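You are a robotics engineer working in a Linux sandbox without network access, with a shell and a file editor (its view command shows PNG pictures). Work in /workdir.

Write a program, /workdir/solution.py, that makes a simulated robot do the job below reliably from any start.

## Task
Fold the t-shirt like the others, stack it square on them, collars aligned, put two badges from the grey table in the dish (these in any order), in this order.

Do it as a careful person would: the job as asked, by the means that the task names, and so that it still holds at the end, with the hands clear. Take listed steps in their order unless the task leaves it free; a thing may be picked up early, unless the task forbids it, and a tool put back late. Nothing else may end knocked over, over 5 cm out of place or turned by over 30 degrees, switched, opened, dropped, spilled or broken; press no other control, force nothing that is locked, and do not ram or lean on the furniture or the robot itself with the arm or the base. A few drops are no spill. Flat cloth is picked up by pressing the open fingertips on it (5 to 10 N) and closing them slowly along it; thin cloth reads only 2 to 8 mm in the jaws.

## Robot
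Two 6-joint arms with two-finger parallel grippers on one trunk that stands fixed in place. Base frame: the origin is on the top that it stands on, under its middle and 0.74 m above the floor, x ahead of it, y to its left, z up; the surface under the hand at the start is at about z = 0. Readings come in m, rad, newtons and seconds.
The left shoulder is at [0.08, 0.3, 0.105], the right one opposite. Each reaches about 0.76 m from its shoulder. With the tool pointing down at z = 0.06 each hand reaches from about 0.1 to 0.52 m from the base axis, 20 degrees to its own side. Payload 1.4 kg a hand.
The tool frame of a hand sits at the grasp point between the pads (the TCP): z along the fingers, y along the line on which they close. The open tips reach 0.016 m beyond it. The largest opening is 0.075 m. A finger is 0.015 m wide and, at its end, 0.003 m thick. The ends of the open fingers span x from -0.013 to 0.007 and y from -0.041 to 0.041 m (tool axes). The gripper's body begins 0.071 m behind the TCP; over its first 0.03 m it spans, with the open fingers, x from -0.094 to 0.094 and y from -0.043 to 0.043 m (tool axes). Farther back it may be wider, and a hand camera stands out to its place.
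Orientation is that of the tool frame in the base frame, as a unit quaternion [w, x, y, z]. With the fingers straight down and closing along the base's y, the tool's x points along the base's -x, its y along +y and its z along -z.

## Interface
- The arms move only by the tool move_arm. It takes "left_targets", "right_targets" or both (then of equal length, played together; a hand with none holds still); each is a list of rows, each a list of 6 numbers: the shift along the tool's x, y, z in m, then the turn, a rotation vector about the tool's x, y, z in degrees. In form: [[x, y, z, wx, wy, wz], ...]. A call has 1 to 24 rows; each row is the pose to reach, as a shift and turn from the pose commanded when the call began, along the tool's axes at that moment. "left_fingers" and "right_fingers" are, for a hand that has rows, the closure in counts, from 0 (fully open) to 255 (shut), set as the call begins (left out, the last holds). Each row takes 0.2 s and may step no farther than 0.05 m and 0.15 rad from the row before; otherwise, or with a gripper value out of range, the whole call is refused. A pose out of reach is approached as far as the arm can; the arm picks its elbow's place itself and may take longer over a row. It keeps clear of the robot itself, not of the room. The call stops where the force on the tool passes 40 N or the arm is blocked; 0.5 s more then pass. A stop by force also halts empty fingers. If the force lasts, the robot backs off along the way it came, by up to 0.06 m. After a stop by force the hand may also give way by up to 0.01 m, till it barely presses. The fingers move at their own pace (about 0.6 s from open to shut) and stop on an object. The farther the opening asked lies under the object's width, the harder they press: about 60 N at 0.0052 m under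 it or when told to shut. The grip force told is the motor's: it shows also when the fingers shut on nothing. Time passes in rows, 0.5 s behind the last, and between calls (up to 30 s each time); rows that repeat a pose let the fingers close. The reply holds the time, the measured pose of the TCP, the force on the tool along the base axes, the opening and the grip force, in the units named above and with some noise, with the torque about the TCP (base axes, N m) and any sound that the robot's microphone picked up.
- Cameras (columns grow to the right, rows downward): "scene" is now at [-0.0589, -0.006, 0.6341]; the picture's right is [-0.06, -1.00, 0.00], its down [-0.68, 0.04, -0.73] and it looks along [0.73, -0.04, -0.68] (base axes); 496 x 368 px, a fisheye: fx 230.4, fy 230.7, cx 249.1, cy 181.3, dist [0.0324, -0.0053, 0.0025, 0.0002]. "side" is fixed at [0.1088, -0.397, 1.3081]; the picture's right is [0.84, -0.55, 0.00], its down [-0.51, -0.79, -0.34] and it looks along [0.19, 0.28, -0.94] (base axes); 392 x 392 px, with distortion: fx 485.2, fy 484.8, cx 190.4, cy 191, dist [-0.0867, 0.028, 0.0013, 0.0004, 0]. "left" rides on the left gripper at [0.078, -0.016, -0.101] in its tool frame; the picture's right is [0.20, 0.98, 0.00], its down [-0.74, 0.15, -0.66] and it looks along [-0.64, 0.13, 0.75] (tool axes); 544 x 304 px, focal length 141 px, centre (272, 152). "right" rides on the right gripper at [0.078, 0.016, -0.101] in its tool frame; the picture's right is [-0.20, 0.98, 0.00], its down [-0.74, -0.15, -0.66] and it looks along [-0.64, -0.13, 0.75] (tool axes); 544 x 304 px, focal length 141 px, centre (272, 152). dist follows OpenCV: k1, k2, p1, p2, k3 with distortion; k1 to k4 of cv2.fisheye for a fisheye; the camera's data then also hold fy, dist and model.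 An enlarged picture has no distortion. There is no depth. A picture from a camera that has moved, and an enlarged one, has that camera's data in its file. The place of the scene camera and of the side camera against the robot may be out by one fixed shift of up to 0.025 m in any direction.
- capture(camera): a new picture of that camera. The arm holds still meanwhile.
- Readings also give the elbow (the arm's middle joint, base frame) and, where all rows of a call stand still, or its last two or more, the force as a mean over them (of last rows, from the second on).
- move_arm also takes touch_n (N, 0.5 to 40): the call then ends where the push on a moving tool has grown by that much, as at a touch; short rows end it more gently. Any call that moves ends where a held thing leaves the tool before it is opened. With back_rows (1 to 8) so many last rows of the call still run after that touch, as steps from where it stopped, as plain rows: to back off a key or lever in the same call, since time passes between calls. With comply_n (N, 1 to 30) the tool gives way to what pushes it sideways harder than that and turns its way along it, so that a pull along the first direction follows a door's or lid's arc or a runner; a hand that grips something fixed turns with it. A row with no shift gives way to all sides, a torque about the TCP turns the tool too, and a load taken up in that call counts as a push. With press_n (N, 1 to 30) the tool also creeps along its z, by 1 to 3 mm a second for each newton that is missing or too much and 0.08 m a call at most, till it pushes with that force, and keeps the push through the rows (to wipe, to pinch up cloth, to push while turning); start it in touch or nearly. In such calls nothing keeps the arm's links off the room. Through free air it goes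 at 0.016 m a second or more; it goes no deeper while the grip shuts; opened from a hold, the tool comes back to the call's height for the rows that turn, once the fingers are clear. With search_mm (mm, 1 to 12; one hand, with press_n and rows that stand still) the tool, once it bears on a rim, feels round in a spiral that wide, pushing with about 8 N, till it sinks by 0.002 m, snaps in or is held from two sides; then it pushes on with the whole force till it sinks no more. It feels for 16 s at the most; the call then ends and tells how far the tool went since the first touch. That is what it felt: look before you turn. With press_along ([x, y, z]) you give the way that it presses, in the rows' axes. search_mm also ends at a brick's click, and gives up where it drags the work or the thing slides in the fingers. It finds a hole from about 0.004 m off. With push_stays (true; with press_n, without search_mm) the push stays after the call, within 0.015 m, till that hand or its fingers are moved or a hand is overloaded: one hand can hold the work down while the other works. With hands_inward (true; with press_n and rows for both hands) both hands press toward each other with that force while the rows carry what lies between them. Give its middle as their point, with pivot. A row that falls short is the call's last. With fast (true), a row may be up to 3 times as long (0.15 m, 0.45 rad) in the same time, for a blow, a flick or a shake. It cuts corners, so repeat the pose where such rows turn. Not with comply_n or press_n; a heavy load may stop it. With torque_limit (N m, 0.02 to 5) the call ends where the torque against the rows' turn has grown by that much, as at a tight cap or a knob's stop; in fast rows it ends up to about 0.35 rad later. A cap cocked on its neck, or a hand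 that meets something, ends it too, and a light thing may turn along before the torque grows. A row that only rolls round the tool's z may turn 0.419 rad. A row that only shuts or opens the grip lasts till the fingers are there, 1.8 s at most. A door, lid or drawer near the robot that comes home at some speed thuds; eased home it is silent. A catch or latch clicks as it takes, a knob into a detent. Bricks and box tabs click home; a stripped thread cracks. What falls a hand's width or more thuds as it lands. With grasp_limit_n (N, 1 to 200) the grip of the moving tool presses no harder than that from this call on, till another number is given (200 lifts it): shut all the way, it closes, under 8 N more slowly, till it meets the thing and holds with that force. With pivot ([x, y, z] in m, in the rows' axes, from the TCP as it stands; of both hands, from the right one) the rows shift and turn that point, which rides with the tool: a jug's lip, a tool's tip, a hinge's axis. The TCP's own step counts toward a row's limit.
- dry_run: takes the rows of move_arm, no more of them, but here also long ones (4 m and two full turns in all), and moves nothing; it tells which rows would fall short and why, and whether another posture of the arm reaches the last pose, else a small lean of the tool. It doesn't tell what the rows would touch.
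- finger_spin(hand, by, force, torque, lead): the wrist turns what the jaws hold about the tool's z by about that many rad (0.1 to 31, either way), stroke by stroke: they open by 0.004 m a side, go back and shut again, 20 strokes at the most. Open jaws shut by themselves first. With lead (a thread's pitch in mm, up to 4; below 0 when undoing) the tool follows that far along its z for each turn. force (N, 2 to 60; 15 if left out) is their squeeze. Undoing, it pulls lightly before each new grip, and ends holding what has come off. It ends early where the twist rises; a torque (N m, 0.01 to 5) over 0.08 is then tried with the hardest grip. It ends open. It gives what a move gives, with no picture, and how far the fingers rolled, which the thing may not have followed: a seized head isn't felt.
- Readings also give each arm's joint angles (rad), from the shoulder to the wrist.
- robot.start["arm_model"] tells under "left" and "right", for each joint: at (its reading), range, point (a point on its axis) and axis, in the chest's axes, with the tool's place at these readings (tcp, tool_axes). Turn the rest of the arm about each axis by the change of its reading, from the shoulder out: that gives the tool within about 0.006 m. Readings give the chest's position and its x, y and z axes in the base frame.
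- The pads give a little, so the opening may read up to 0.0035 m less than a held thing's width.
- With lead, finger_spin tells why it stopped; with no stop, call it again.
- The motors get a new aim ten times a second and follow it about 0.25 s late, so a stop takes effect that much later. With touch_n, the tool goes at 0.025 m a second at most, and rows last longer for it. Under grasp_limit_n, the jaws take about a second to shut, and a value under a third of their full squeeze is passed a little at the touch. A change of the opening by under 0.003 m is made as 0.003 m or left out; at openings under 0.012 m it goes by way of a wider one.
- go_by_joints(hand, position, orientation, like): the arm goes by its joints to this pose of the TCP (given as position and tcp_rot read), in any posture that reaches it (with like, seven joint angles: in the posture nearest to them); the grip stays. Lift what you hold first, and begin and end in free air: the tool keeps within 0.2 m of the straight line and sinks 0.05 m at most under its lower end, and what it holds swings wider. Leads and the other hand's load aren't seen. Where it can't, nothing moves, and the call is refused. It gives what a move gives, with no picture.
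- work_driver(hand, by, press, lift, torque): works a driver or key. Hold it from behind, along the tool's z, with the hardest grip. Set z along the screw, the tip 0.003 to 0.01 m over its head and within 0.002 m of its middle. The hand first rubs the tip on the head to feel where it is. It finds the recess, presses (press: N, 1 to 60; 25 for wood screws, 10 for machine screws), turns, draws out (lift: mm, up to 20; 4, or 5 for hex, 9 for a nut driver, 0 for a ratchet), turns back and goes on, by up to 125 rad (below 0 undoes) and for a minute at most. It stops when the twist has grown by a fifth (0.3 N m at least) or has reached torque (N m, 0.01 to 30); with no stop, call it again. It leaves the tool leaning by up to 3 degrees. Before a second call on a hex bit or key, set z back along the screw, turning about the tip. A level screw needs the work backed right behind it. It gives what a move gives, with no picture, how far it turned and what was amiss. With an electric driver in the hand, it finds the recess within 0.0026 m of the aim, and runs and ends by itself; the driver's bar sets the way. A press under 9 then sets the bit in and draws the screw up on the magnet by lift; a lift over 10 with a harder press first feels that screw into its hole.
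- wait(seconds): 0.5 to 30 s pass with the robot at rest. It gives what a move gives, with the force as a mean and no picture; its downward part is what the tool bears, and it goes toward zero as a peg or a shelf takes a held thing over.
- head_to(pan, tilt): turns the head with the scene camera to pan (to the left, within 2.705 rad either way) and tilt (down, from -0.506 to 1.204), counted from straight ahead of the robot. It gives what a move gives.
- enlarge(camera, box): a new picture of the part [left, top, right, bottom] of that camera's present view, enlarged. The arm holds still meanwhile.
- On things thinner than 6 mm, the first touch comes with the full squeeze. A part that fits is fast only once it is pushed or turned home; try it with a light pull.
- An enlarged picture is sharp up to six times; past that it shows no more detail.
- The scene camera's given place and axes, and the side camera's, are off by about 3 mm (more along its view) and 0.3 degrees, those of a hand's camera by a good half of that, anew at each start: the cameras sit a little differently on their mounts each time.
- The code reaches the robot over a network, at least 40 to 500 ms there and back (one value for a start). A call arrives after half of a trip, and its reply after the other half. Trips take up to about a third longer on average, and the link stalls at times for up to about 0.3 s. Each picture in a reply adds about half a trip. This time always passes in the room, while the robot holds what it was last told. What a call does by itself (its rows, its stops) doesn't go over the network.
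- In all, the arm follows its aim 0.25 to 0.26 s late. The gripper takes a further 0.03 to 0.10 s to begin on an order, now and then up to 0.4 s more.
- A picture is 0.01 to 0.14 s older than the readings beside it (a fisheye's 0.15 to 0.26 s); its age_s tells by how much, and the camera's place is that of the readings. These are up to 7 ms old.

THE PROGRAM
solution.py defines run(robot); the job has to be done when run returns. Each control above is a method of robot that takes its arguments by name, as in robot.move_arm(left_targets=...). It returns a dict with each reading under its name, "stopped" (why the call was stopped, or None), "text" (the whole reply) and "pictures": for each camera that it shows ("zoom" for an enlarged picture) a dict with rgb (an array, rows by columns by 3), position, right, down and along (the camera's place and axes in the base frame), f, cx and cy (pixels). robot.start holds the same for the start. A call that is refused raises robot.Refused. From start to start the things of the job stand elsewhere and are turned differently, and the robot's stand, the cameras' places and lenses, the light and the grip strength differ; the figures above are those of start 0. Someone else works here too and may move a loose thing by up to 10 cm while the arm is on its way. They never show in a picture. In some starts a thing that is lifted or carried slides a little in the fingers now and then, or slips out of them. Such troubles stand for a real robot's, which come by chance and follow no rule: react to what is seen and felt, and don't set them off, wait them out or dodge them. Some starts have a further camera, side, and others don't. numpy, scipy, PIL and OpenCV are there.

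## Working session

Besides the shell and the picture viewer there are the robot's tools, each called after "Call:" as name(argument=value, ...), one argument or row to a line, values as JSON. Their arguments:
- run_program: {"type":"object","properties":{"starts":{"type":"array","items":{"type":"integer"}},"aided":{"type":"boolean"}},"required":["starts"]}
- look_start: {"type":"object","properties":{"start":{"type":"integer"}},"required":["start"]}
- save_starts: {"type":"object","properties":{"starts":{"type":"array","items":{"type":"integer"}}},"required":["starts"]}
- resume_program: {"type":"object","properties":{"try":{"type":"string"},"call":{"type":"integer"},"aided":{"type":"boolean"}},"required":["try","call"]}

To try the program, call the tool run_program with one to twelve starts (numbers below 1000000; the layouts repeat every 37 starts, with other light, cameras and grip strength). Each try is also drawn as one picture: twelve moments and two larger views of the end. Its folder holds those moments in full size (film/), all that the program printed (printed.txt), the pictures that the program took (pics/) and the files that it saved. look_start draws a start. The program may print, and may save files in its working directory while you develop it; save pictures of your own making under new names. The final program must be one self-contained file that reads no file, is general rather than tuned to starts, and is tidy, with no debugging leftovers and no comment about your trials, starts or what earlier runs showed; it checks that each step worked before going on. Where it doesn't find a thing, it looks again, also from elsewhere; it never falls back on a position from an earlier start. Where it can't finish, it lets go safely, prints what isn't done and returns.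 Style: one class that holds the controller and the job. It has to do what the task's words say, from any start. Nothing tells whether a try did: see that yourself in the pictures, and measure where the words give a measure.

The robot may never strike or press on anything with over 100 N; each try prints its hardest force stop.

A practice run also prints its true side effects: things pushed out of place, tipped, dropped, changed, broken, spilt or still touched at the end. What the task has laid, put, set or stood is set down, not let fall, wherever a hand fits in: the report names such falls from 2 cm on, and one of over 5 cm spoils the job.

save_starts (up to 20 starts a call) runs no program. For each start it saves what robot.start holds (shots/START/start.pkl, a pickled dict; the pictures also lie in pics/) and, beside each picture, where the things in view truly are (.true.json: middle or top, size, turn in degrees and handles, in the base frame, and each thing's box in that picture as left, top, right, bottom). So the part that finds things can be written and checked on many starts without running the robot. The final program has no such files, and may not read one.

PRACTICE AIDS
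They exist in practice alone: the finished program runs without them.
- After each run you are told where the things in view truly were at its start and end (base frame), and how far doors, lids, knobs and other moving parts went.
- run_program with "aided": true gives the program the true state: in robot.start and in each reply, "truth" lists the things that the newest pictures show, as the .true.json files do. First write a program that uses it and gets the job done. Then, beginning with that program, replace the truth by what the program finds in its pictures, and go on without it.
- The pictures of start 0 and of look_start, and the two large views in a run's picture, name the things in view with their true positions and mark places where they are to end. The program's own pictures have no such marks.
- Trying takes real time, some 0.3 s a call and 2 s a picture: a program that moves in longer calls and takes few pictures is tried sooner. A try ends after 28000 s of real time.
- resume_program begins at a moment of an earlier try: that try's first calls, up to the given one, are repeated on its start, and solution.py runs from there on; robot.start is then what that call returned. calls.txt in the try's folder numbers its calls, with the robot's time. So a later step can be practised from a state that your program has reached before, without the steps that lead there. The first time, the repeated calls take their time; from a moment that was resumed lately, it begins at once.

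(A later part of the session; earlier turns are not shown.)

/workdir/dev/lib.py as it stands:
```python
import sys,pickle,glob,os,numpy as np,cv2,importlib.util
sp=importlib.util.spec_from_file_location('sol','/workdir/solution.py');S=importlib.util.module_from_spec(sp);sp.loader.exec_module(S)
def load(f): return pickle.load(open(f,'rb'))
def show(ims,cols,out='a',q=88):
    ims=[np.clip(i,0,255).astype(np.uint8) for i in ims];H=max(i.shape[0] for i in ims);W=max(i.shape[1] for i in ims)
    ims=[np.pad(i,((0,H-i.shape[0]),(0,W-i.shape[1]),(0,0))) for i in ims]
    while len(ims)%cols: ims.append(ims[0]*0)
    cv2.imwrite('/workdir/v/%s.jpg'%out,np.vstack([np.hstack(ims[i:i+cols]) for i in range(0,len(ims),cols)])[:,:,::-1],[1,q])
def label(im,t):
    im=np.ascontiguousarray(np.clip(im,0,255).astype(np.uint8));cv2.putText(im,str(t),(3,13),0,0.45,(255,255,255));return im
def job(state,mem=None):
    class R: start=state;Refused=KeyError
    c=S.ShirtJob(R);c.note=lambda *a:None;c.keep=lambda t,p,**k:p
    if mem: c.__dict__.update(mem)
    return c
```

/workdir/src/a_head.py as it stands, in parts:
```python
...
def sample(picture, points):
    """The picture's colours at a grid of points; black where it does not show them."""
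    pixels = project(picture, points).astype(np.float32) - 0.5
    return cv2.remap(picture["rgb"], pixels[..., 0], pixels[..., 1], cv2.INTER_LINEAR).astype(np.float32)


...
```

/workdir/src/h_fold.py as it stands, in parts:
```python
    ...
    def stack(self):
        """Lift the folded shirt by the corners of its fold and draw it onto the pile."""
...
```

```bash
cd /workdir/src; cat c_vision.py d_things.py dev_tail.py; cat ../dev/res.py ../dev/seq.py ../dev/pick.py ../dev/fv.py
```

```text
    def calibrate(self):
        """Find the head camera's shift from the bolt holes in the arms' foot plates."""
        pictures, pixels, places = [], [], []
        for side in (1, -1):
            place = np.array([PLATE_HOLES[0], side * PLATE_HOLES[1], 0.0])
            picture = self.close_up(rectangle(place, 0, 0.14, 0.14))
            grey = cv2.GaussianBlur(cv2.cvtColor(picture["rgb"], cv2.COLOR_RGB2GRAY), (0, 0), 1.5)
            bright = grey > np.mean(np.percentile(grey, [15, 60]))
            _, _, stats, centres = cv2.connectedComponentsWithStats(bright.astype(np.uint8))
            holes = [centre for (_, _, width, height, area), centre in zip(stats, centres)
                     if 40 < area < 500 and area > 0.6 * width * height and 0.6 < width / height < 1.6]
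            if len(holes) == 4:
                pictures.append(picture)
                pixels.append(np.mean(holes, axis=0) + 0.5)
                places.append(place)

        def misfit(shift):
            errors = [project(picture, place - shift) - pixel for picture, pixel, place in zip(pictures, pixels, places)]
            return np.concatenate([*errors, 100 * shift])

        self.camera_shift = self.camera_shift + optimize.least_squares(misfit, np.zeros(3)).x

    def find_table(self, pictures):
        """The table's far edge and its two ends, from pictures in which the arms hide different parts."""
        maps = [sample(picture, level(0)) for picture in pictures]
        masks = colours(pictures[0], level(0))
        ignored = morph(masks["cloth"] | masks["blue"], cv2.MORPH_DILATE, 0.02)
        rows, span = np.nonzero(MAP_X > 0.44)[0][::-1], np.abs(MAP_Y) < 0.35
        strength = edge_strength(maps[0][rows][:, span], ignored[rows][:, span])
        first = np.argmax(strength > min(0.07, 0.6 * strength.max()))
        self.table_far = MAP_X[rows[first + np.argmax(strength[first:first + 8])]]
        span = (MAP_X > -0.04) & (MAP_X < self.table_far)
        strength = np.mean([edge_strength(rgb[span].swapaxes(0, 1), ignored[span].T) for rgb in maps], axis=0)
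        strength = np.sqrt(strength * (np.abs(MAP_Y) > 0.32))
        apart = int(TABLE_LENGTH / CELL)
        near = ndimage.maximum_filter1d(strength, 15)
        left = np.argmax(near[:-apart] + near[apart:] + 0.3 * (strength[:-apart] + strength[apart:]))
        self.table_left, self.table_right = MAP_Y[left], MAP_Y[left + apart]

    def find_pile(self, masks, camera, near=None):
        """The pile's (x, y, yaw), with the yaw pointing from the collar to the fold."""
        cloth = solid(masks["cloth"], 0.004) & (GRID[..., 0] < self.table_far + 0.08)
        depth = cv2.distanceTransform(cloth.astype(np.uint8), cv2.DIST_L2, 5) * CELL
        if near is not None:
            depth[np.linalg.norm(GRID - near[:2], axis=-1) > 0.15] = 0
        seeds = []
        while depth.max() > 0.05 and len(seeds) < 16:
            peak = GRID[np.unravel_index(np.argmax(depth), depth.shape)]
            seeds += seeds_at(camera, peak, PILE)
            depth[np.linalg.norm(GRID - peak, axis=-1) < 0.1] = 0
        if not seeds:
            raise RuntimeError("the pile was not found")
        pose = fit_box(cloth, camera, PILE, seeds)[0]
        top = seen_on_table(camera, rectangle(pose, pose[2], 0.9 * PILE[0], 0.9 * PILE[1]) + PILE[2] * Z)
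        marks = masks["print"] & filled(top)
        towards_fold = GRID[marks].mean(0) - top.mean(0)[:2] if marks.any() else np.zeros(2)
        fits = [fit_box(cloth, camera, PILE, [pose + [0, 0, quarter * np.pi / 2]]) for quarter in range(4)]
        return max(fits, key=lambda fit: fit[1] + 10 * towards_fold @ heading(fit[0][2])[:2])

    def find_boxes(self, mask, camera, size):
        """Poses of the things of this size and colour on the table, the clearest first."""
        far, right, _ = seen_on_table(camera, np.array([self.table_far - 0.008, self.table_right + 0.008, size[2]]))
        within = (GRID[..., 0] < far) & (GRID[..., 1] < 0.25) & (GRID[..., 1] > right)
        found = []
        for blob in blobs(morph(mask & within, cv2.MORPH_CLOSE, 0.06 * size[0] + 0.002)):
            blob = filled(GRID[blob])
            if 0.5 < blob.sum() * CELL ** 2 / (size[0] * size[1]) < 3.5:
                found.append(fit_box(blob, camera, size, seeds_at(camera, GRID[blob].mean(0), size)))
        return [pose for pose, quality in sorted(found, key=lambda fit: -fit[1]) if quality > 0.6
                and pose[0] < self.table_far and pose[1] > self.table_right]

    def survey(self):
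        """Calibrate, find the table and the pile, and choose the planning frame."""
        self.call("head_to", pan=0.0, tilt=HEAD_TILT)
        self.mirror = 1
        self.park(FRONT, FRONT)
        self.scene()
        self.calibrate()
        pictures = [self.keep('survey', self.scene())]
        for stance in ((ACROSS, FRONT), (FRONT, ACROSS)):
            self.park(*stance)
            pictures.append(self.keep('survey', self.scene()))
        self.find_table(pictures)
        masks = united([colours(picture, level(0)) for picture in pictures])
        pile, quality = self.find_pile(masks, pictures[0]["position"])
        self.note('survey', self.camera_shift, self.table_far, self.table_left, self.table_right, pile, quality)
        if pile[1] < 0:
            self.mirror = -self.mirror
            self.table_left, self.table_right = -self.table_right, -self.table_left
        self.pile = pile * [1, self.mirror, self.mirror]
        self.middle = max(float(np.clip(self.pile[1] - 0.38, -0.05, -0.02)), self.table_right + 0.41)
        self.look_at_pile(anew=True)

    def look_at_pile(self, anew=False):
        """Measure the pile near where it is thought to be."""
        views = []
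        for left in [BEHIND if self.pile[1] > 0.38 else FRONT] + [ACROSS] * int(self.pile[1] > 0.33):
            self.park(left if left != BEHIND or self.table_left > 0.67 else FRONT)
            picture = self.keep('pile', self.close_up(rectangle(self.pile, 0, 0.42, 0.42) + 0.04 * Z))
            views.append(colours(picture, level(0 if self.pile_by_print is None else PILE[2] + PACKAGE_HEIGHT)))
        masks, camera = united(views), picture["position"]
        if anew:
            pose, quality = self.find_pile(masks, camera, self.pile)
        elif self.pile_by_print is not None:
            pose, quality = compose(print_pose(masks, filled(rectangle(self.pile, 0, 0.36, 0.36))), self.pile_by_print), 1.0
        else:
            size = (*PILE[:2], PILE[2] + PACKAGE_HEIGHT * self.stacked)
            shifts = [np.r_[reach * heading(angle)[:2], 0] for reach in (0.03, 0.08) for angle in np.arange(5) * 1.26]
            pose, quality = fit_box(solid(masks["cloth"], 0.004), camera, size, [self.pile + shift for shift in shifts])
        self.note('pile seen', pose, quality, self.slabs())
        if quality < 0.3:
            raise RuntimeError("the pile was not seen clearly")
        self.pile = np.array([*pose[:2], wrap(pose[2])])
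        return self.pile

    # ---------------------------------------------------------------- the dish and the badges

    def look_at_things(self):
        """Poses of the dish and of the badges on the table, and how many badges lie in the dish."""
        red = blue = np.zeros(GRID.shape[:2], bool)
        region = rectangle([0.29, self.table_right / 2 + 0.11], 0, 0.66, 0.26 - self.table_right)
        for right in (ASIDE, FRONT, ACROSS, BEHIND):
            self.park(FRONT, right)
            picture = self.keep('things', self.close_up(region))
            masks, camera = colours(picture, level(0)), picture["position"]
            red, blue = red | masks["red"], blue | masks["blue"]
            dishes = self.find_boxes(blue, camera, DISH)
            if dishes:
                self.dish_yaw = dishes[0][2] = self.dish_yaw + wrap(2 * (dishes[0][2] - self.dish_yaw)) / 2
                within = box_shadow(camera, dishes[0], DISH, -0.006)
                badges = self.find_boxes(red & ~within, camera, BADGE)
                marked = morph(red & within, cv2.MORPH_CLOSE, 0.012).sum() * CELL ** 2 / (BADGE[0] * BADGE[1])
                placed = int(marked > 0.4) + int(marked > 1.45)
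                self.note('things', dishes[0], [b.round(3).tolist() for b in badges], marked, self.things())
                if len(badges) + placed >= 2:
                    return dishes[0], [self.look_at_badge(badge) for badge in badges], placed
        raise RuntimeError("the dish and the two badges were not all found")

    def look_at_badge(self, badge):
        """The badge's pose from a closer picture, if that shows it."""
        picture = self.close_up(rectangle(badge, 0, 0.2, 0.2))
        found = self.find_boxes(colours(picture, level(0))["red"], picture["position"], BADGE)
        return next((pose for pose in found if distance(pose, badge) < 0.015), badge)

    def plan_carry(self, thing, goals, holds, others):
        """The right hand's poses to take a thing and to set it down at one of the goals, and its opening.

        A hold is (x, y, closing direction, opening, cost) in the thing's own frame. The fingers keep off the
        other things' (pose, size).
        """
        choices = []
        for goal, (*hold, opening, cost) in itertools.product(goals, holds):
            grips = [compose(place, np.array(hold)) for place in (thing, goal)]
            fingers = on_table(grips[0], [[opening / 2 + 0.004, 0], [-opening / 2 - 0.004, 0]])
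            room = min([box_distance(pose, size, fingers).min() for pose, size in others], default=1.0)
            for turn, tilt in itertools.product((0, np.pi), np.arange(-5, 6) * 0.125):
                poses = [(at_height(grip, TIPS), about(Z, grip[2] + turn - np.pi / 2) @ about(Y, tilt) @ DOWN)
                         for grip in grips]
                (first, first_margin), (last, last_margin) = (self.joints("right", *pose) for pose in poses)
                raised = min(self.joints("right", point + 0.04 * Z, rotation)[1] for point, rotation in poses)
                twist = wrap(goal[2] - thing[2]) - (last[0] - first[0]) - (first[5] - last[5])
                if (min(first_margin, last_margin, raised) > 0.08 and abs(twist) < 2
                        and all(self.off_base("right", *pose) for pose in poses)):
                    strain = abs(tilt) + 0.05 * (abs(first[5]) + abs(last[5]))
                    choices.append((cost + strain + 100 * max(0.018 - room, 0), *poses, opening))
        for _, take, put, opening in sorted(choices, key=lambda choice: choice[0])[:12]:
            if self.feasible({"right": self.route("right", take) + self.low_way(take, put, 0.04) + [put]}):
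                return take, put, opening
        raise RuntimeError("the hand cannot reach the thing and its place")

    def low_way(self, take, put, lift):
        """Poses round the right arm's base that keep a carried thing level, a little above the table."""
        ends = [np.r_[distance(point, self.base("right")), self.azimuth("right", point), point[2] + lift]
                for point, _ in (take, put)]
        rolls = [self.joints("right", *pose)[0] @ [1, 0, 0, 0, 0, -1] for pose in (take, put)]
        turn = Rotation.from_matrix(put[1] @ take[1].T).as_rotvec()[2]
        turn += 2 * np.pi * np.round((rolls[1] - rolls[0] - turn) / (2 * np.pi))
        return [(self.polar("right", *ends[0] + (ends[1] - ends[0]) * share), about(Z, turn * share) @ take[1])
                for share in np.linspace(0, 1, 5)]

    def carry(self, take, put, opening, widths, floor=0.0):
        """Take a thing whose width lies between these two, and set it down; whether all went well."""
        dish = widths[0] < 0.01
        rise = 0.006 * dish - 0.003 * (not dish)
        self.travel({"right": self.shifted("right", 0.05 * Z, take)}, opening=opening, height=0.1)
        done = self.lower("right", self.shifted("right", rise * Z, take))
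        if done:
            self.stay(["right"], 1, opening=0.0)
            self.note('took', self.info('right'))
            done = widths[0] < self.gap("right") < widths[1]
        if done:
            rise = self.position("right")[2] - TIPS
            try:
                self.move({"right": self.low_way(take, put, rise + (0.028 if dish else 0.04))}, speed=0.15)
                self.keep('carried', self.close_up(rectangle(put[0], 0, 0.3, 0.3)))
            except RuntimeError as error:
                self.note(error)
                done = False
            done = done and self.gap("right") > widths[0]
            if done:
                self.lower("right", self.shifted("right", (rise + floor) * Z, put))
            elif self.gap("right") > widths[0]:
                self.lower("right", self.shifted("right", (TIPS + rise - self.position("right")[2]) * Z))
            self.note('put', self.info('right'))
        self.stay(["right"], 1, opening=min(self.gap("right") + (0.025 if dish else 0.01), FULL_OPENING))
        self.move({"right": [self.shifted("right", 0.07 * Z)]}, speed=0.15)
        return done

    def carry_dish(self, dish, goal, badges):
        if self.dish_home is None:
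            self.dish_home = dish
        holds = [(*(DISH[side % 2] / 2 - 0.005) * heading(side * np.pi / 2)[:2], side * np.pi / 2, 0.04, 0.15 * (1 - side % 2))
                 for side in range(4)]
        if self.carry(*self.plan_carry(dish, [goal], holds, [(badge, BADGE) for badge in badges]), (0.0003, 0.015)):
            self.dish_yaw = goal[2]

    def carry_badge(self, badge, goals, dish, badges, floor=0.0):
        holds = [(0, 0, np.pi / 2, FULL_OPENING, 0.0), (0, 0, 0.0, FULL_OPENING, 0.6)]
        holds += [(along, 0, np.pi / 2, 0.054, 0.2 + 10 * abs(along)) for along in (0, 0.012, -0.012)]
        others = [(dish, DISH)] + [(other, BADGE) for other in badges if other is not badge]
        self.carry(*self.plan_carry(badge, goals, holds, others), (0.025, 0.066), floor)

    def set_aside(self, badge, dish, badges, berth):
        """Move a badge to a free place, off the dish's berth too; False if it lies at the best one already."""
        others = [(other, 0.065) for other in badges if other is not badge]
        spot = self.free_place(badge, BADGE, others + [(dish, 0.09), (berth, 0.09)])
        if distance(spot, badge) < 0.025:
            return False
        self.carry_badge(badge, [np.r_[spot, yaw] for yaw in (0, np.pi)], dish, badges)
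        return True

    def free_place(self, thing, size, others):
        """The nearest spot beside the work area where a thing is clear of the others' (place, radius)."""
        spots = GRID[::3, ::3].reshape(-1, 2)
        x, y = spots.T
        radius = np.linalg.norm(spots - self.base("right")[:2], axis=1)
        free = (radius > 0.21) & (radius < 0.45) & (x > 0.0) & (x < self.table_far - 0.05)
        free &= y > self.table_right + 0.035 + 0.05 * size[0]
        for place, reach in others:
            free &= np.linalg.norm(spots - place[:2], axis=1) > reach + size[0] / 2
        intrusion = np.maximum(y + size[0] / 2 + 0.01 - (self.middle - WORK_WIDTH / 2), 0)
        return spots[np.argmin(np.where(free, np.linalg.norm(spots - thing[:2], axis=1) + 10 * intrusion, np.inf))]

    def in_the_way(self, thing, size):
        corners = rectangle(thing, thing[2], *size[:2])
        return corners[:, 1].max() > self.middle - WORK_WIDTH / 2 + 0.02 and corners[:, 0].max() > 0.11

    def clear_table(self):
        """Set the dish and the badges aside where they are in the shirt's way."""
        for _ in range(9):
            dish, badges, _ = self.look_at_things()
            berth = self.free_place(np.array([0.2, dish[1]]), DISH, [])
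            crowded = self.in_the_way(dish, DISH) and distance(dish, berth) > 0.03
            movers = [badge for badge in badges
                      if (distance(badge, berth) < 0.11 if crowded else self.in_the_way(badge, BADGE))]
            if not any(self.set_aside(badge, dish, badges, berth if crowded else dish) for badge in movers):
                if not crowded:
                    return
                self.carry_dish(dish, np.r_[berth, dish[2] - wrap(4 * dish[2]) / 4], badges)
        raise RuntimeError("the table could not be cleared")

    def return_dish(self):
        """Put the dish back where it stood."""
        for _ in range(6):
            dish, badges, _ = self.look_at_things()
            home = self.dish_home
            if home is None or distance(dish, home) < 0.02 and abs(wrap(dish[2] - home[2])) < 0.2:
                self.dish_home = None
                return
            if not any(self.set_aside(badge, dish, badges, home) for badge in badges if distance(badge, home) < 0.1):
                self.carry_dish(dish, home, badges)
        raise RuntimeError("the dish did not get back to its place")

    def put_badges(self):
        """Set the badges in the dish, side by side."""
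        for _ in range(8):
            dish, badges, placed = self.look_at_things()
            if not badges:
                return
            spot = dish[:2] + (-0.024 if placed else 0.024) * heading(dish[2])[:2]
            goals = [np.r_[spot, dish[2] + yaw] for yaw in (np.pi / 2, -np.pi / 2)]
            self.carry_badge(badges[0], goals, dish, badges, floor=0.006)
        raise RuntimeError("the badges did not get into the dish")

import time, pickle
class Dev(ShirtJob):
    def __init__(self,robot):
        super().__init__(robot);self.t0=time.time();self.n=0
        if 'left_position' not in self.state: self.call('wait',seconds=0.5)
        self.calls=0
    def call(self,control,**a):
        self.calls=getattr(self,'calls',0)+1
        return super().call(control,**a)
    def note(self,*a):
        a=[np.round(x,3).tolist() if isinstance(x,(np.ndarray,float,np.floating)) else x for x in a]
        with open('log.txt','a') as f: print('[%5.0f|%5.0f|%3d]'%(self.state['time_s'],time.time()-self.t0,self.calls),*a,file=f)
    def info(self,h):
        s=self.state;r=self.real(h)
        return '%s p%s f%s gap%.4f'%(h[0],self.position(h).round(3).tolist(),s[r+'_force'],s[r+'_finger_gap'])
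    def true(self,name): return [t for t in self.state.get('truth',[]) if t['name']==name]
    def memory(self): return {k:v for k,v in self.__dict__.items() if k not in('robot','state','t0','n','calls')}
    def keep(self,tag,pic,**extra):
        self.n+=1
        cv2.imwrite('k%02d_%s.jpg'%(self.n,tag),pic['rgb'][:,:,::-1],[1,92])
        pickle.dump((dict(pic),{k:v for k,v in self.state.items() if k!='pictures'},self.memory(),extra),open('k%02d_%s.pkl'%(self.n,tag),'wb'))
        return pic
    def side(self):
        try: self.keep('side',self.placed(self.call('capture',camera='side')['pictures']['side'],0))
        except RuntimeError: pass
    def slabs(self):
        T=sorted(self.true('folded yellow t-shirt'),key=lambda t:t['centre'][2]);m=self.mirror
        return [(t['centre'][0],m*t['centre'][1],round(m*float(wrap(np.radians(t['yaw']-90))),2)) for t in T]
    def shirt(self):
        T=self.true('yellow t-shirt')
        return T and (np.array(T[0]['own_corners']+[T[0]['neck']])*[1,self.mirror,1]).round(2).tolist()
    def things(self):
        m=self.mirror
        return [(t['name'][0],t['centre'][0],m*t['centre'][1],t['centre'][2],round(m*float(wrap(np.radians(t['yaw']))),2)) for t in self.true('dish')+self.true('badge')]
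#!/usr/bin/env python3
# res.py run start k 'code' : build a solution that goes on from a kept moment
import sys,glob,pickle,subprocess,numpy as np
run,s,k,code=sys.argv[1:5]
mem=pickle.load(open(glob.glob('/workdir/runs/%s_start%s/k%02d_*.pkl'%(run,s,int(k)))[0],'rb'))[2]
mem={a:(b if not isinstance(b,np.generic) else b.item()) for a,b in mem.items() if a not in('overview','rounds','tries')}
open('/workdir/src/xr.py','w').write('from numpy import array\ndef run(robot):\n    c=Dev(robot);c.__dict__.update(%r);c.rounds=11;c.tries=1;c.scene()\n    try:\n%s\n    except RuntimeError as e: c.note("failed",e)\n'%(mem,'\n'.join('        '+l for l in code.split('\n'))))
subprocess.run(['/workdir/src/build.sh','xr.py'])
#!/usr/bin/env python3
# seq.py out tag dirs... : top views of kept pictures, a row per try
from lib import *
out,tag=sys.argv[1:3];N=int(os.environ.get('N',8));Z=float(os.environ.get('Z',0.7));ims=[];F=int(os.environ.get('F',0))
for d in sys.argv[3:]:
    row=[]
    for f in sorted(glob.glob('/workdir/'+d+'/k*_%s.pkl'%tag),key=lambda f:int(os.path.basename(f)[1:].split('_')[0]))[F:][:N]:
        pic,st,mem,_=load(f);im=S.sample(pic,S.level(0.004)).astype(np.uint8)
        T=[t for t in st.get('truth',[]) if t['name']=='yellow t-shirt']
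        im=np.ascontiguousarray(im[30:320,255:615]);im=cv2.resize(np.clip(im*(150/max(np.median(im),40)),0,255).astype(np.uint8),None,fx=Z,fy=Z,interpolation=cv2.INTER_AREA)
        if T:
            for k,p in enumerate(T[0]['own_corners']+[T[0]['neck']]):
                q=((S.cells(np.array(p)*[1,mem['mirror'],1])-[255,30])*Z).astype(int);cv2.putText(im,'0123n'[k],(q[0]-4,q[1]+4),0,0.4,(255,0,0),1)
        row.append(label(im,d.split('start')[-1]+' '+os.path.basename(f)[:3]))
    if row: ims+=row+[row[0]*0]*(N-len(row))
show(ims,N,out)
#!/usr/bin/env python3
# pick.py out cols run start:k ... : large top views
from lib import *
out,N,run=sys.argv[1],int(sys.argv[2]),sys.argv[3];Z=float(os.environ.get('Z',1.6));ims=[]
for a in sys.argv[4:]:
    s,k=a.split(':');f=glob.glob('/workdir/runs/%s_start%s/k%02d_*.pkl'%(run,s,int(k)))[0]
    pic,st,mem,_=load(f)
    g=np.stack(np.meshgrid(np.arange(0.62,0.08,-0.002/Z),np.arange(mem['middle']+0.3,mem['middle']-0.3,-0.002/Z),indexing='ij'),-1)
    im=S.sample(pic,np.dstack([g,np.full(g.shape[:2],0.004)]));im=np.ascontiguousarray(np.clip(im*(150/max(np.median(im),40)),0,255).astype(np.uint8))
    px=lambda p:(int((mem['middle']+0.3-p[1])/0.002*Z),int((0.62-p[0])/0.002*Z))
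    T=[t for t in st.get('truth',[]) if t['name']=='yellow t-shirt']
    if T:
        for k_,p in enumerate(T[0]['own_corners']+[T[0]['neck']]):
            q=px(np.array(p)*[1,mem['mirror'],1]);cv2.circle(im,q,3,(255,0,0),-1);cv2.putText(im,'0123n'[k_]+' %d'%(p[2]*1000),(q[0]+3,q[1]-3),0,0.4,(255,0,0),1)
    for x in np.arange(0.1,0.62,0.1): cv2.putText(im,'-%.1f'%x,(0,px([x,0])[1]+4),0,0.35,(0,0,0),1)
    ims.append(label(im,a))
show(ims,N,out)
# fv.py out run starts... : flat shirt, after hem corners, strip, hanging hem, package, stack
from lib import *
import re
out,run=sys.argv[1:3];ims=[]
def top(f,Z=1.0):
    pic,st,mem,_=load(f)
    g=np.stack(np.meshgrid(np.arange(0.62,0.08,-0.002/Z),np.arange(mem['middle']+0.26,mem['middle']-0.26,-0.002/Z),indexing='ij'),-1)
    im=S.sample(pic,np.dstack([g,np.full(g.shape[:2],0.004)]));return np.clip(im*(150/max(np.median(im),40)),0,255)
for s in sys.argv[3:]:
    d='/workdir/runs/%s_start%s/'%(run,s);log=open(d+'log.txt').read()
    fs=sorted(glob.glob(d+'k*.pkl'),key=lambda f:int(os.path.basename(f)[1:].split('_')[0]))
    sh=[(f,load(f)[1]['time_s']) for f in fs if 'shirt' in f]
    T=lambda key:[float(m) for m in re.findall(r'\[ *(\d+)\|[^\]]*\] '+key,log)]
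    near=lambda t:min(sh,key=lambda q:abs(q[1]-t))[0]
    ts=T('unfolded')[-1:]+[t for t in T('profile') if t>=T('unfolded')[-1]][2:4]+T('strip')[-1:]+T('hem -?0')[-1:]+T('package')[-1:]
    row=[label(top(near(t)),s+' '+os.path.basename(near(t))[:3]) for t in ts]
    st=[f for f in fs if 'stack' in f]
    if st:
        im=load(st[-1])[0]['rgb'];h,w=im.shape[:2];im=im[h//6:-h//6,w//5:-w//5];row.append(cv2.resize(im*(150/max(np.median(im),40)),(260,270),interpolation=cv2.INTER_AREA))
    ims+=(row+[row[0]*0]*7)[:7]
show(ims,7,out)
```

```bash
cd /workdir/dev; Z=1.5 python3 pick.py a 4 052 27:16 4:22 14:23 25:38; grep -n "unfolded" ../runs/052_start*/log.txt; cat ../runs/052_start27/log.txt | cut -c1-220 | head -80
```

```text
../runs/052_start10/log.txt:30:[  165|  670|114] unfolded 114
../runs/052_start11/log.txt:30:[  164|  629|114] unfolded 114
../runs/052_start13/log.txt:56:[  229| 1113|160] unfolded 160
../runs/052_start14/log.txt:37:[  213|  906|133] unfolded 133
../runs/052_start25/log.txt:90:[  440| 1964|239] unfolded 239
../runs/052_start27/log.txt:26:[  136|  642| 82] unfolded 82
../runs/052_start4/log.txt:38:[  181|  798|131] unfolded 131
../runs/052_start8/log.txt:78:[  266| 1304|196] unfolded 196
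../runs/052_start9/log.txt:95:[  314| 1519|210] unfolded 210
[   10|   14| 12] survey [0.005, 0.005, -0.017] 0.596 0.486 -0.708 [0.28, 0.16, 0.588] 1.0
[   15|   21| 14] pile seen [0.281, 0.16, 0.58] 1.0 [(0.277, 0.165, 0.54), (0.276, 0.157, 0.59), (0.277, 0.16, 0.56)]
[   15|   22| 15] pile seen [0.281, 0.16, 0.587] 1.0 [(0.277, 0.165, 0.54), (0.276, 0.157, 0.59), (0.277, 0.16, 0.56)]
[   15|   24| 16] pile seen [0.28, 0.16, 0.597] 1.0 [(0.277, 0.165, 0.54), (0.276, 0.157, 0.59), (0.277, 0.16, 0.56)]
[   15|   38| 17] push 11 1 0.025 [0.04, -0.003, -0.173] 3.277 [[0.06, 0.0], [0.06, 0.0]] 0.144
[   38|   59| 24] pile seen [0.319, 0.19, 0.553] 1.0 [(0.313, 0.194, 0.49), (0.315, 0.188, 0.54), (0.316, 0.19, 0.52)]
[   38|   59| 25] push 23 4 0.025 [0.026, 0.095, -0.54] 2.625 [[0.0, 0.0], [0.06, 0.0]] 0.26
[   52|   89| 32] pile seen [0.302, 0.286, -0.054] 1.0 [(0.294, 0.288, -0.07), (0.294, 0.288, -0.05), (0.299, 0.289, -0.07)]
[   55|   94| 35] things [0.077, -0.513, 0.66] [[0.468, -0.347, 0.737], [0.485, -0.512, 1.067]] 0.0 [('d', 0.086, -0.507, 0.015, -2.55), ('b', 0.471, -0.35, 0.008, 0.03), ('b', 0.49, -0.513, 0.008, 1.64)]
[   58|  100| 39] seen 0.03 0.001 0.001 0.09399999678134918
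[   70|  194| 43] pinch r p[0.4, -0.191, 0.017] f[-2.4, -1.1, 2.1] gap0.0032
[   84|  304| 50] seen 0.06 0.007 0.004 0.05700000002980232
[   84|  305| 51] pair [0.455, 0.106, 2.743] [0.281, -0.294, -0.457] new left True 51
[   92|  350| 56] pinch l p[0.456, 0.106, 0.02] f[-5.4, 3.0, 4.5] gap0.0042 r p[0.278, -0.295, 0.016] f[1.9, 0.4, 8.8] gap0.0036
[   92|  350| 56] yaws False [[-0.0, 0.0, -1.3], [-0.0, 0.0, 0.8]]
[   96|  417| 58] sag 0.439 0.0 0.439
[  102|  476| 60] laid l p[0.162, 0.129, 0.035] f[2.9, -2.8, -0.2] gap0.0040 r p[0.242, -0.28, 0.03] f[-2.0, 2.7, -1.8] gap0.0032
[  107|  499| 66] seen 0.099 0.004 0.003 0.01899999938905239
[  107|  499| 67] pair [0.459, 0.099, 3.326] [0.513, -0.182, 3.326] hem True 67
[  120|  556| 72] pinch l p[0.454, 0.1, 0.019] f[2.2, -2.7, 6.7] gap0.0024 r p[0.49, -0.191, 0.022] f[-4.6, -1.5, 1.3] gap0.0036
[  120|  556| 72] yaws {'left': np.float64(-1.5539111047168372), 'right': np.float64(1.7)} [[0.04, -0.05, -0.9], [-0.0, 0.0, 1.7]]
[  124|  585| 74] sag 0.293 0.031 0.295
[  129|  622| 76] laid l p[0.199, 0.093, 0.032] f[1.6, -2.6, 1.3] gap0.0024 r p[0.198, -0.191, 0.035] f[0.2, -2.0, -0.9] gap0.0034
[  136|  642| 82] flat? [0.192, -0.041, -0.122] 0.0 1.0 0.0
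[  136|  642| 82] seen 0.121 0.0 0.0 0.023000000044703484
[  136|  642| 82] unfolded 82
[  136|  643| 83] profile [[-0.165, 0.146], [-0.149, 0.146], [-0.142, 0.146], [-0.161, 0.218], [-0.1, 0.159]] [[0.23, -0.21, 0.01], [0.21, 0.11, 0.02], [0.53, 0.14, 0.01], [0.51, -0.23, 0.0], [0.59, -0.09, 0.0]] 83
[  136|  643| 84] turn right [0.049, 0.158] 0.097 -0.001 0.0 0.0 0.4
[  144|  669| 88] pinch r p[0.221, -0.203, 0.021] f[1.2, -0.2, 3.9] gap0.0000
[  149|  698| 92] pinch r p[0.224, -0.198, 0.021] f[-1.0, -0.4, 6.6] gap0.0028
[  157|  737| 98] profile [[-0.077, 0.123], [-0.103, 0.129], [-0.133, 0.135], [-0.165, 0.218], [-0.1, 0.128]] [[0.31, -0.07, 0.01], [0.18, 0.08, 0.02], [0.51, 0.14, 0.01], [0.5, -0.23, 0.0], [0.58, -0.1, 0.0]] 98
[  157|  737| 99] turn left [0.003, 0.108] 0.038 0.044 0.0 0.0 0.4
[  164|  757|103] pinch l p[0.209, 0.061, 0.018] f[1.8, -2.5, 8.6] gap0.0024
[  172|  790|109] profile [[-0.073, 0.097], [-0.104, 0.126], [-0.133, 0.138], [-0.165, 0.219], [-0.1, 0.127]] [[0.3, -0.06, 0.01], [0.21, -0.01, 0.02], [0.51, 0.14, 0.01], [0.5, -0.23, 0.0], [0.58, -0.1, 0.0]] 109
[  172|  790|110] turn right [0.318, 0.155] 0.318 0.025 0.0 0.0 0.4
[  179|  811|114] pinch r p[0.478, -0.235, 0.02] f[-6.1, -0.9, 2.2] gap0.0024
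[  189|  876|118] short 3 2 3 r p[0.545, -0.071, 0.135] f[-8.9, -6.6, -7.9] gap0.0284 []
[  191|  880|119] short 3 6 11 r p[0.434, -0.436, 0.203] f[2.0, -0.2, -1.9] gap0.0284 ['right hand out of reach, approached as far as the arm can: row 7 (row 7: joint 4 at its end (1 is at the shoulder); short by 0.047 m
[  193|  881|120] short 2 3 5 r p[0.21, -0.519, 0.2] f[1.8, -2.1, -0.9] gap0.0284 []
[  194|  883|122] profile [[-0.073, 0.096], [-0.098, 0.125], [-0.109, 0.138], [-0.103, 0.219], [-0.095, 0.131]] [[0.3, -0.06, 0.01], [0.21, -0.02, 0.02], [0.51, 0.14, 0.01], [0.53, -0.11, 0.01], [0.58, -0.09, 0.0]] 122
[  194|  883|123] turn left [0.287, 0.212] 0.287 -0.034 0.0 0.0 0.4
[  200|  904|127] pinch l p[0.501, 0.134, 0.019] f[4.3, -2.7, 7.6] gap0.0026
[  214|  970|133] profile [[-0.067, 0.073], [-0.095, 0.078], [-0.109, 0.081], [-0.107, 0.086], [-0.102, 0.089]] [[0.31, -0.06, 0.01], [0.21, -0.02, 0.02], [0.49, -0.1, 0.02], [0.53, -0.11, 0.01], [0.59, -0.09, 0.0]] 133
[  214|  970|134] strip [0.38, -0.078, 0.0] -0.1 0.396 0.194 134
[  222|  997|138] pinch r p[0.205, -0.055, 0.039] f[-0.3, -0.2, 9.0] gap0.0026
[  229| 1025|144] strip [0.358, -0.076, 0.0] -0.1 0.403 0.194 144
[  242| 1073|149] pinch l p[0.548, -0.029, 0.023] f[1.7, -0.6, 6.5] gap0.0036 r p[0.534, -0.165, 0.028] f[-3.9, -0.8, 2.7] gap0.0024
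[  244| 1092|151] hem -0.049 0.046
[  254| 1139|158] package [0.39, -0.047, 0.19] 0.211 0.248 fill 0.897 bulge 0.013 letters 0.121 0.021 -0.302 0.002 0.003 [[0.42, -0.02, 0.01], [0.34, -0.02, 0.01], [0.37, -0.01, 0.0], [0.46, -0.11, 0.02], [0.28, -0.04, 0
[  254| 1139|158] FAIL fold_and_stack the shirt is not folded neatly
[  261| 1145|165] pile seen [0.302, 0.286, -0.057] 1.0 [(0.294, 0.288, -0.07), (0.294, 0.288, -0.05), (0.299, 0.289, -0.07)]
[  261| 1157|166] push 44 5 0.0 [0.029, -0.115, 0.486] 4.664 [[-0.27, -0.13], [0.2, 0.0]] 0.012
[  283| 1181|173] pile seen [0.327, 0.165, 0.458] 0.875 [(0.317, 0.17, 0.42), (0.318, 0.169, 0.44), (0.326, 0.164, 0.44)]
[  283| 1181|174] push 28 1 0.025 [-0.04, -0.001, 0.058] 2.274 [[0.0, 0.0], [0.06, 0.0]] 0.144
[  294| 1195|181] pile seen [0.295, 0.151, 0.463] 0.85 [(0.285, 0.156, 0.44), (0.285, 0.155, 0.45), (0.293, 0.15, 0.45)]
[  297| 1198|184] things [0.085, -0.506, 0.586] [[0.486, -0.512, 1.042], [0.468, -0.347, 0.762]] 0.0 [('d', 0.086, -0.507, 0.015, -2.55), ('b', 0.471, -0.35, 0.008, 0.03), ('b', 0.49, -0.513, 0.008, 1.64)]
[  302| 1205|190] things [0.085, -0.506, 0.582] [[0.485, -0.512, 1.072], [0.468, -0.346, 0.573]] 0.0 [('d', 0.086, -0.507, 0.015, -2.55), ('b', 0.471, -0.35, 0.008, 0.03), ('b', 0.49, -0.513, 0.008, 1.64)]
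[  310| 1212|196] short 3 5 6 r p[0.459, -0.492, 0.027] f[7.1, -6.1, 2.5] gap0.0748 []
[  310| 1212|196] touched r p[0.459, -0.492, 0.027] f[7.1, -6.1, 2.5] gap0.0748
[  312| 1213|197] took r p[0.458, -0.492, 0.027] f[-4.8, 3.3, -0.6] gap0.0000
[  322| 1222|205] things [0.086, -0.506, 0.582] [[0.453, -0.516, 1.964], [0.468, -0.347, 0.751]] 0.0 [('b', 0.457, -0.514, 0.008, 2.3), ('b', 0.471, -0.35, 0.008, 0.03)]
[  332| 1231|212] took r p[0.454, -0.517, 0.022] f[-2.4, 1.7, -0.5] gap0.0334
[  339| 1240|216] stop r p[0.106, -0.492, 0.052] f[-2.1, 2.6, 1.4] gap0.0332
[  339| 1240|216] touched r p[0.106, -0.492, 0.052] f[-2.1, 2.6, 1.4] gap0.0332
[  340| 1241|217] stop r p[0.105, -0.492, 0.052] f[-1.5, 2.9, 2.1] gap0.0332
[  340| 1241|217] touched r p[0.105, -0.492, 0.052] f[-1.5, 2.9, 2.1] gap0.0332
[  340| 1241|217] put r p[0.105, -0.492, 0.052] f[-1.5, 2.9, 2.1] gap0.0332
[  347| 1249|223] things [0.086, -0.506, 0.601] [[0.468, -0.347, 0.746]] 0.532 [('d', 0.086, -0.507, 0.015, -2.55), ('b', 0.123, -0.488, 0.012, 2.15), ('b', 0.471, -0.35, 0.008, 0.03)]
[  355| 1255|229] took r p[0.473, -0.352, 0.024] f[-4.5, 0.9, 0.8] gap0.0330
[  363| 1267|233] stop r p[0.061, -0.509, 0.05] f[0.6, -0.2, -2.0] gap0.0330
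[  363| 1267|233] touched r p[0.061, -0.509, 0.05] f[0.6, -0.2, -2.0] gap0.0330
[  365| 1269|234] stop r p[0.06, -0.505, 0.042] f[-0.1, 0.6, -0.9] gap0.0330
[  365| 1269|234] touched r p[0.06, -0.505, 0.042] f[-0.1, 0.6, -0.9] gap0.0330
[  365| 1269|234] put r p[0.06, -0.505, 0.042] f[-0.1, 0.6, -0.9] gap0.0330
[  371| 1276|240] things [0.079, -0.512, 2.153] [] 1.205 [('d', 0.081, -0.498, 0.015, -2.57), ('b', 0.1, -0.456, 0.012, 2.13), ('b', 0.07, -0.471, 0.026, -0.86)]
[  374| 1280|242] things [0.08, -0.497, 3.717] [] 1.588 [('b', 0.1, -0.456, 0.012, 2.13), ('b', 0.07, -0.471, 0.026, -0.86)]
[  378| 1282|243] done [('d', 0.081, -0.498, 0.015, -2.57), ('b', 0.1, -0.456, 0.012, 2.13), ('b', 0.07, -0.471, 0.026, -0.86)] [(0.285, 0.156, 0.44), (0.285, 0.155, 0.45), (0.293, 0.15, 0.45)] [[0.42, -0.02, 0.01], [0.3
```

View /workdir/v/a.jpg

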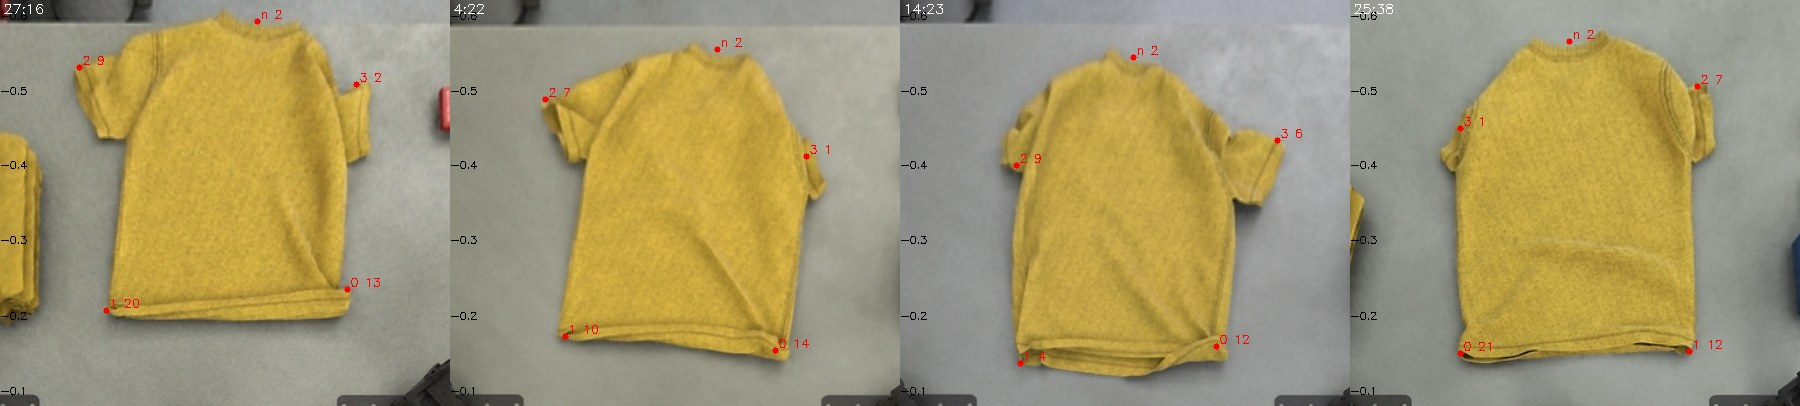

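```bash
cd /workdir/dev; cat > hv.py <<'E'
# hv.py out run starts: for every hem lay: before, hanging, after
from lib import *
import re
out,runs=sys.argv[1:3];ims=[]
def top(f,Z=0.8):
    pic,st,mem,_=load(f)
    g=np.stack(np.meshgrid(np.arange(0.62,0.06,-0.002/Z),np.arange(mem['middle']+0.28,mem['middle']-0.28,-0.002/Z),indexing='ij'),-1)
    im=S.sample(pic,np.dstack([g,np.full(g.shape[:2],0.004)]));return np.clip(im*(150/max(np.median(im),40)),0,255)
for s in sys.argv[3:]:
    d='/workdir/runs/%s_start%s/'%(runs,s);log=open(d+'log.txt').read()
    fs=sorted(glob.glob(d+'k*.pkl'),key=lambda f:int(os.path.basename(f)[1:].split('_')[0]))
    tt=[(f,load(f)[1]['time_s']) for f in fs if 'shirt' in f or 'hang' in f]
    for t in [float(m) for m in re.findall(r'\[ *(\d+)\|[^\]]*\] pair .* hem True',log)]:
        i=min(range(len(tt)),key=lambda i:abs(tt[i][1]-t))
        j=next((j for j in range(i+1,len(tt)) if 'shirt' in tt[j][0]),None)
        if j is None or j==i+1: continue
        pic=load(tt[j-1][0])[0];h=pic['rgb'].astype(float)
        if load(tt[j-1][0])[2]['mirror']<0: h=h[:,::-1]
        h=cv2.resize(np.clip(h*(150/max(np.median(h),40)),0,255),(224,224),interpolation=cv2.INTER_AREA)
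        ims+=[label(top(tt[i][0]),s+' '+os.path.basename(tt[i][0])[:3]),h,label(top(tt[j][0]),os.path.basename(tt[j][0])[:3])]
show(ims,9,out)
E
python3 hv.py a 052 27 4 14 25 9 10 11 13 8 1 29
```

```text
(no output)
```

View /workdir/v/a.jpg

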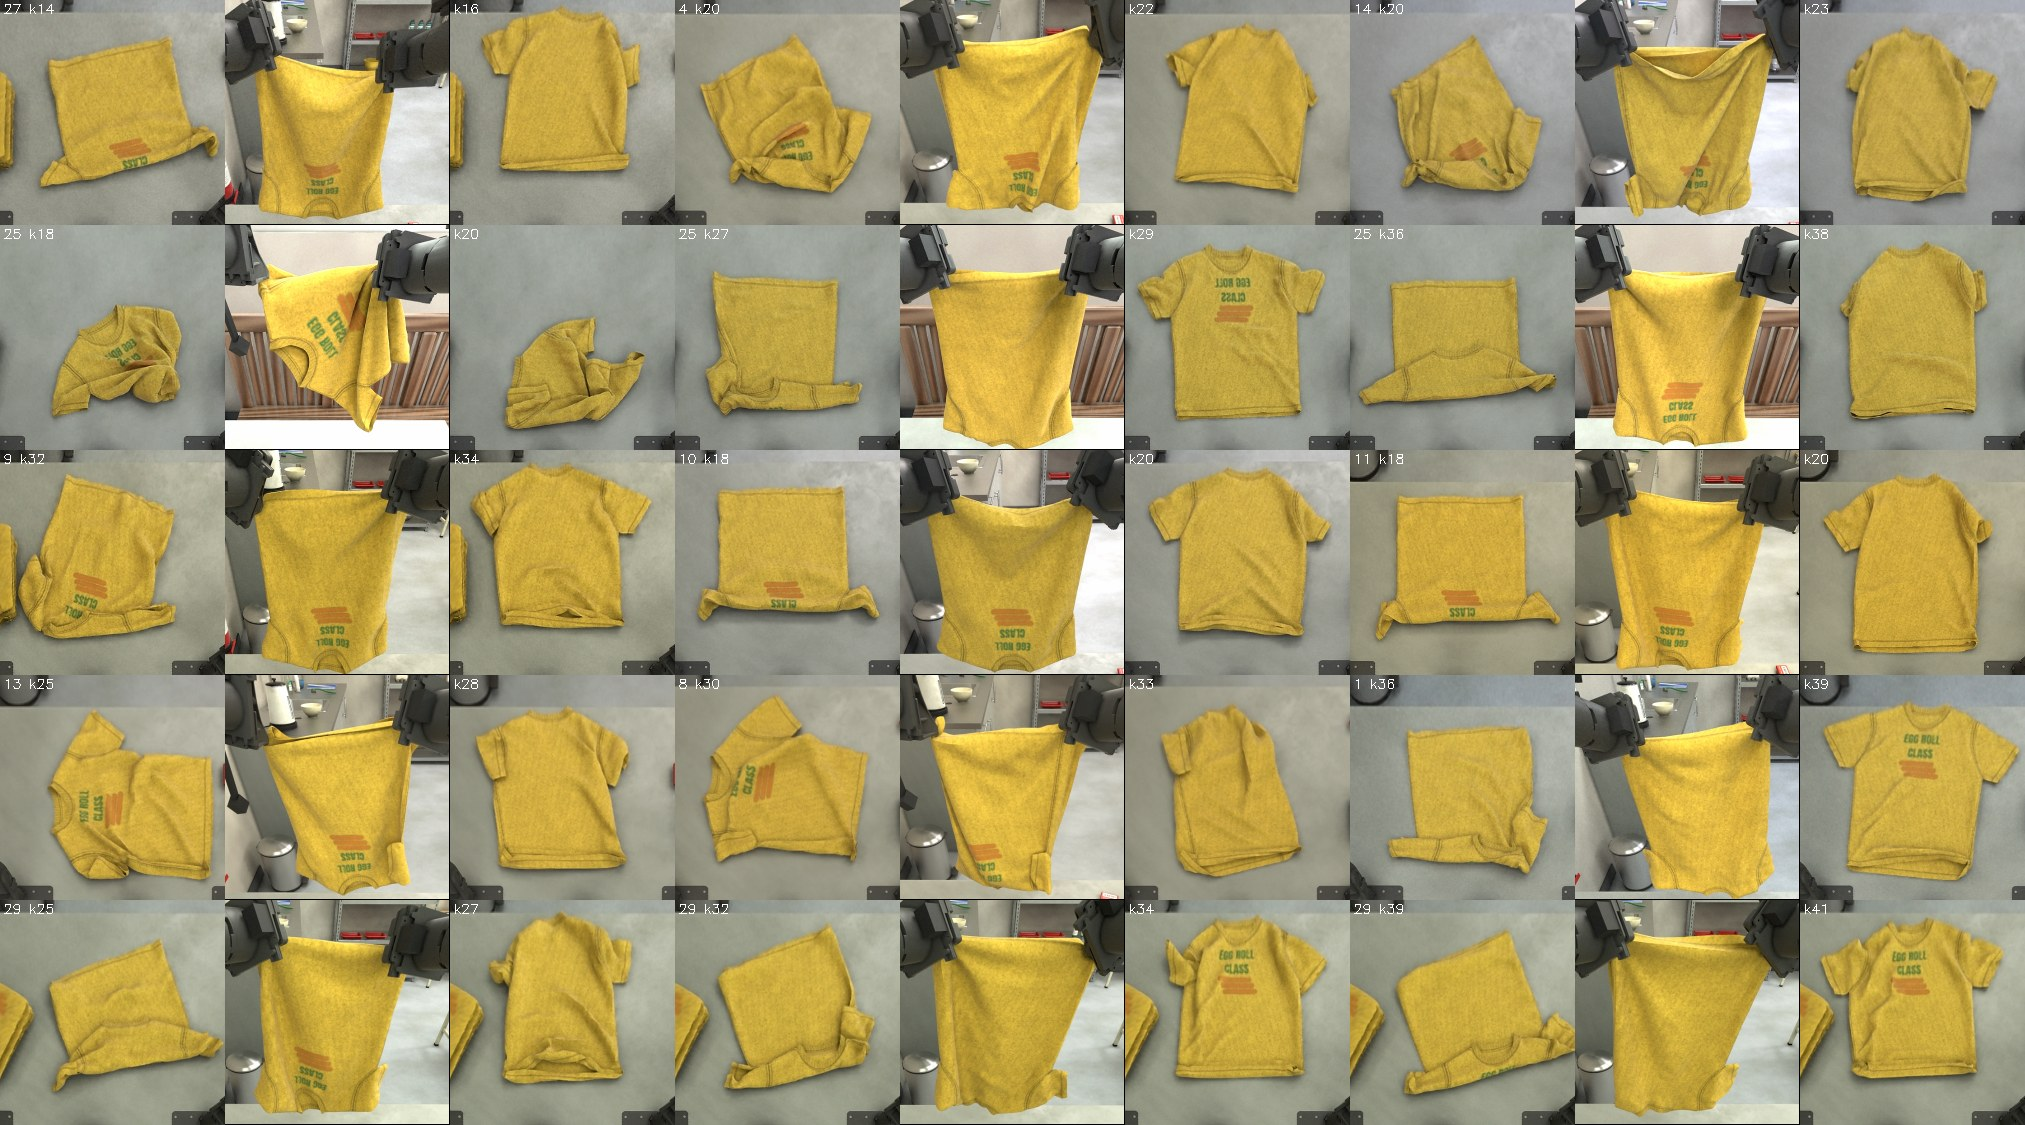

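```bash
cd /workdir/dev; N=14 Z=0.4 python3 seq.py a shirt runs/052_start{29,1,25,9,8,13}; for s in 29 1 25 9; do echo == $s; grep -E "pair|trouble|flat\?|no \(" ../runs/052_start$s/log.txt | cut -c1-170 | awk '{ $1=""; print }' | grep -v "no (" | sed 's/.*pair//' | tr '\n' ';' | sed 's/\[[^]]*\]//g'; echo; done
```

```text
== 29
   new left True 89;   new right True 105;   hem True 121; 182| 872|136] flat?  0.021 0.993 0.0;   side True 138;   new left True 156;   hem True 172; 263| 1293|187] flat?  0.031 1.0 0.0;   side True 191;   new left True 209;   hem True 225; 334| 1631|240] flat?  0.036 1.0 0.0;   side True 244;   new left True 260;   hem False 275;   side False 275;   side True 276;
== 1
 138| 271| 88] trouble the arm stopped: stopped in row 3 (right hand): the held thing left the tool; the commanded pose is now the measured one;   new left True 108;   new right True 132;   new left True 148;   new right True 164;   hem False 185;   side True 186;   hem False 203;   side True 204;   new left True 220;   hem True 236; 449| 2058|253] flat?  -0.008 1.0 0.0;   side True 254;   new left True 280;   hem False 295;   side True 296;
== 25
   new left True 83;   hem True 100; 205| 882|115] flat?  0.155 0.91 0.0;   new left True 118;   new right True 140;   hem True 156; 308| 1453|171] flat?  -0.004 1.0 0.0;   side True 174;   new left False 189;   new right False 189;   new right True 190;   new left True 206;   hem True 224; 440| 1964|239] flat?  0.002 1.0 0.0;
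== 9
   new left True 67;   new right True 85;   hem False 104;   side False 104;   side True 105;   hem False 124;   side False 124;   side True 125;   hem False 140;   side False 140;   side True 141;   new left True 157;   hem False 176;   side False 176;   side True 177;   hem True 195; 314| 1519|210] flat?  0.015 1.0 0.0;
```

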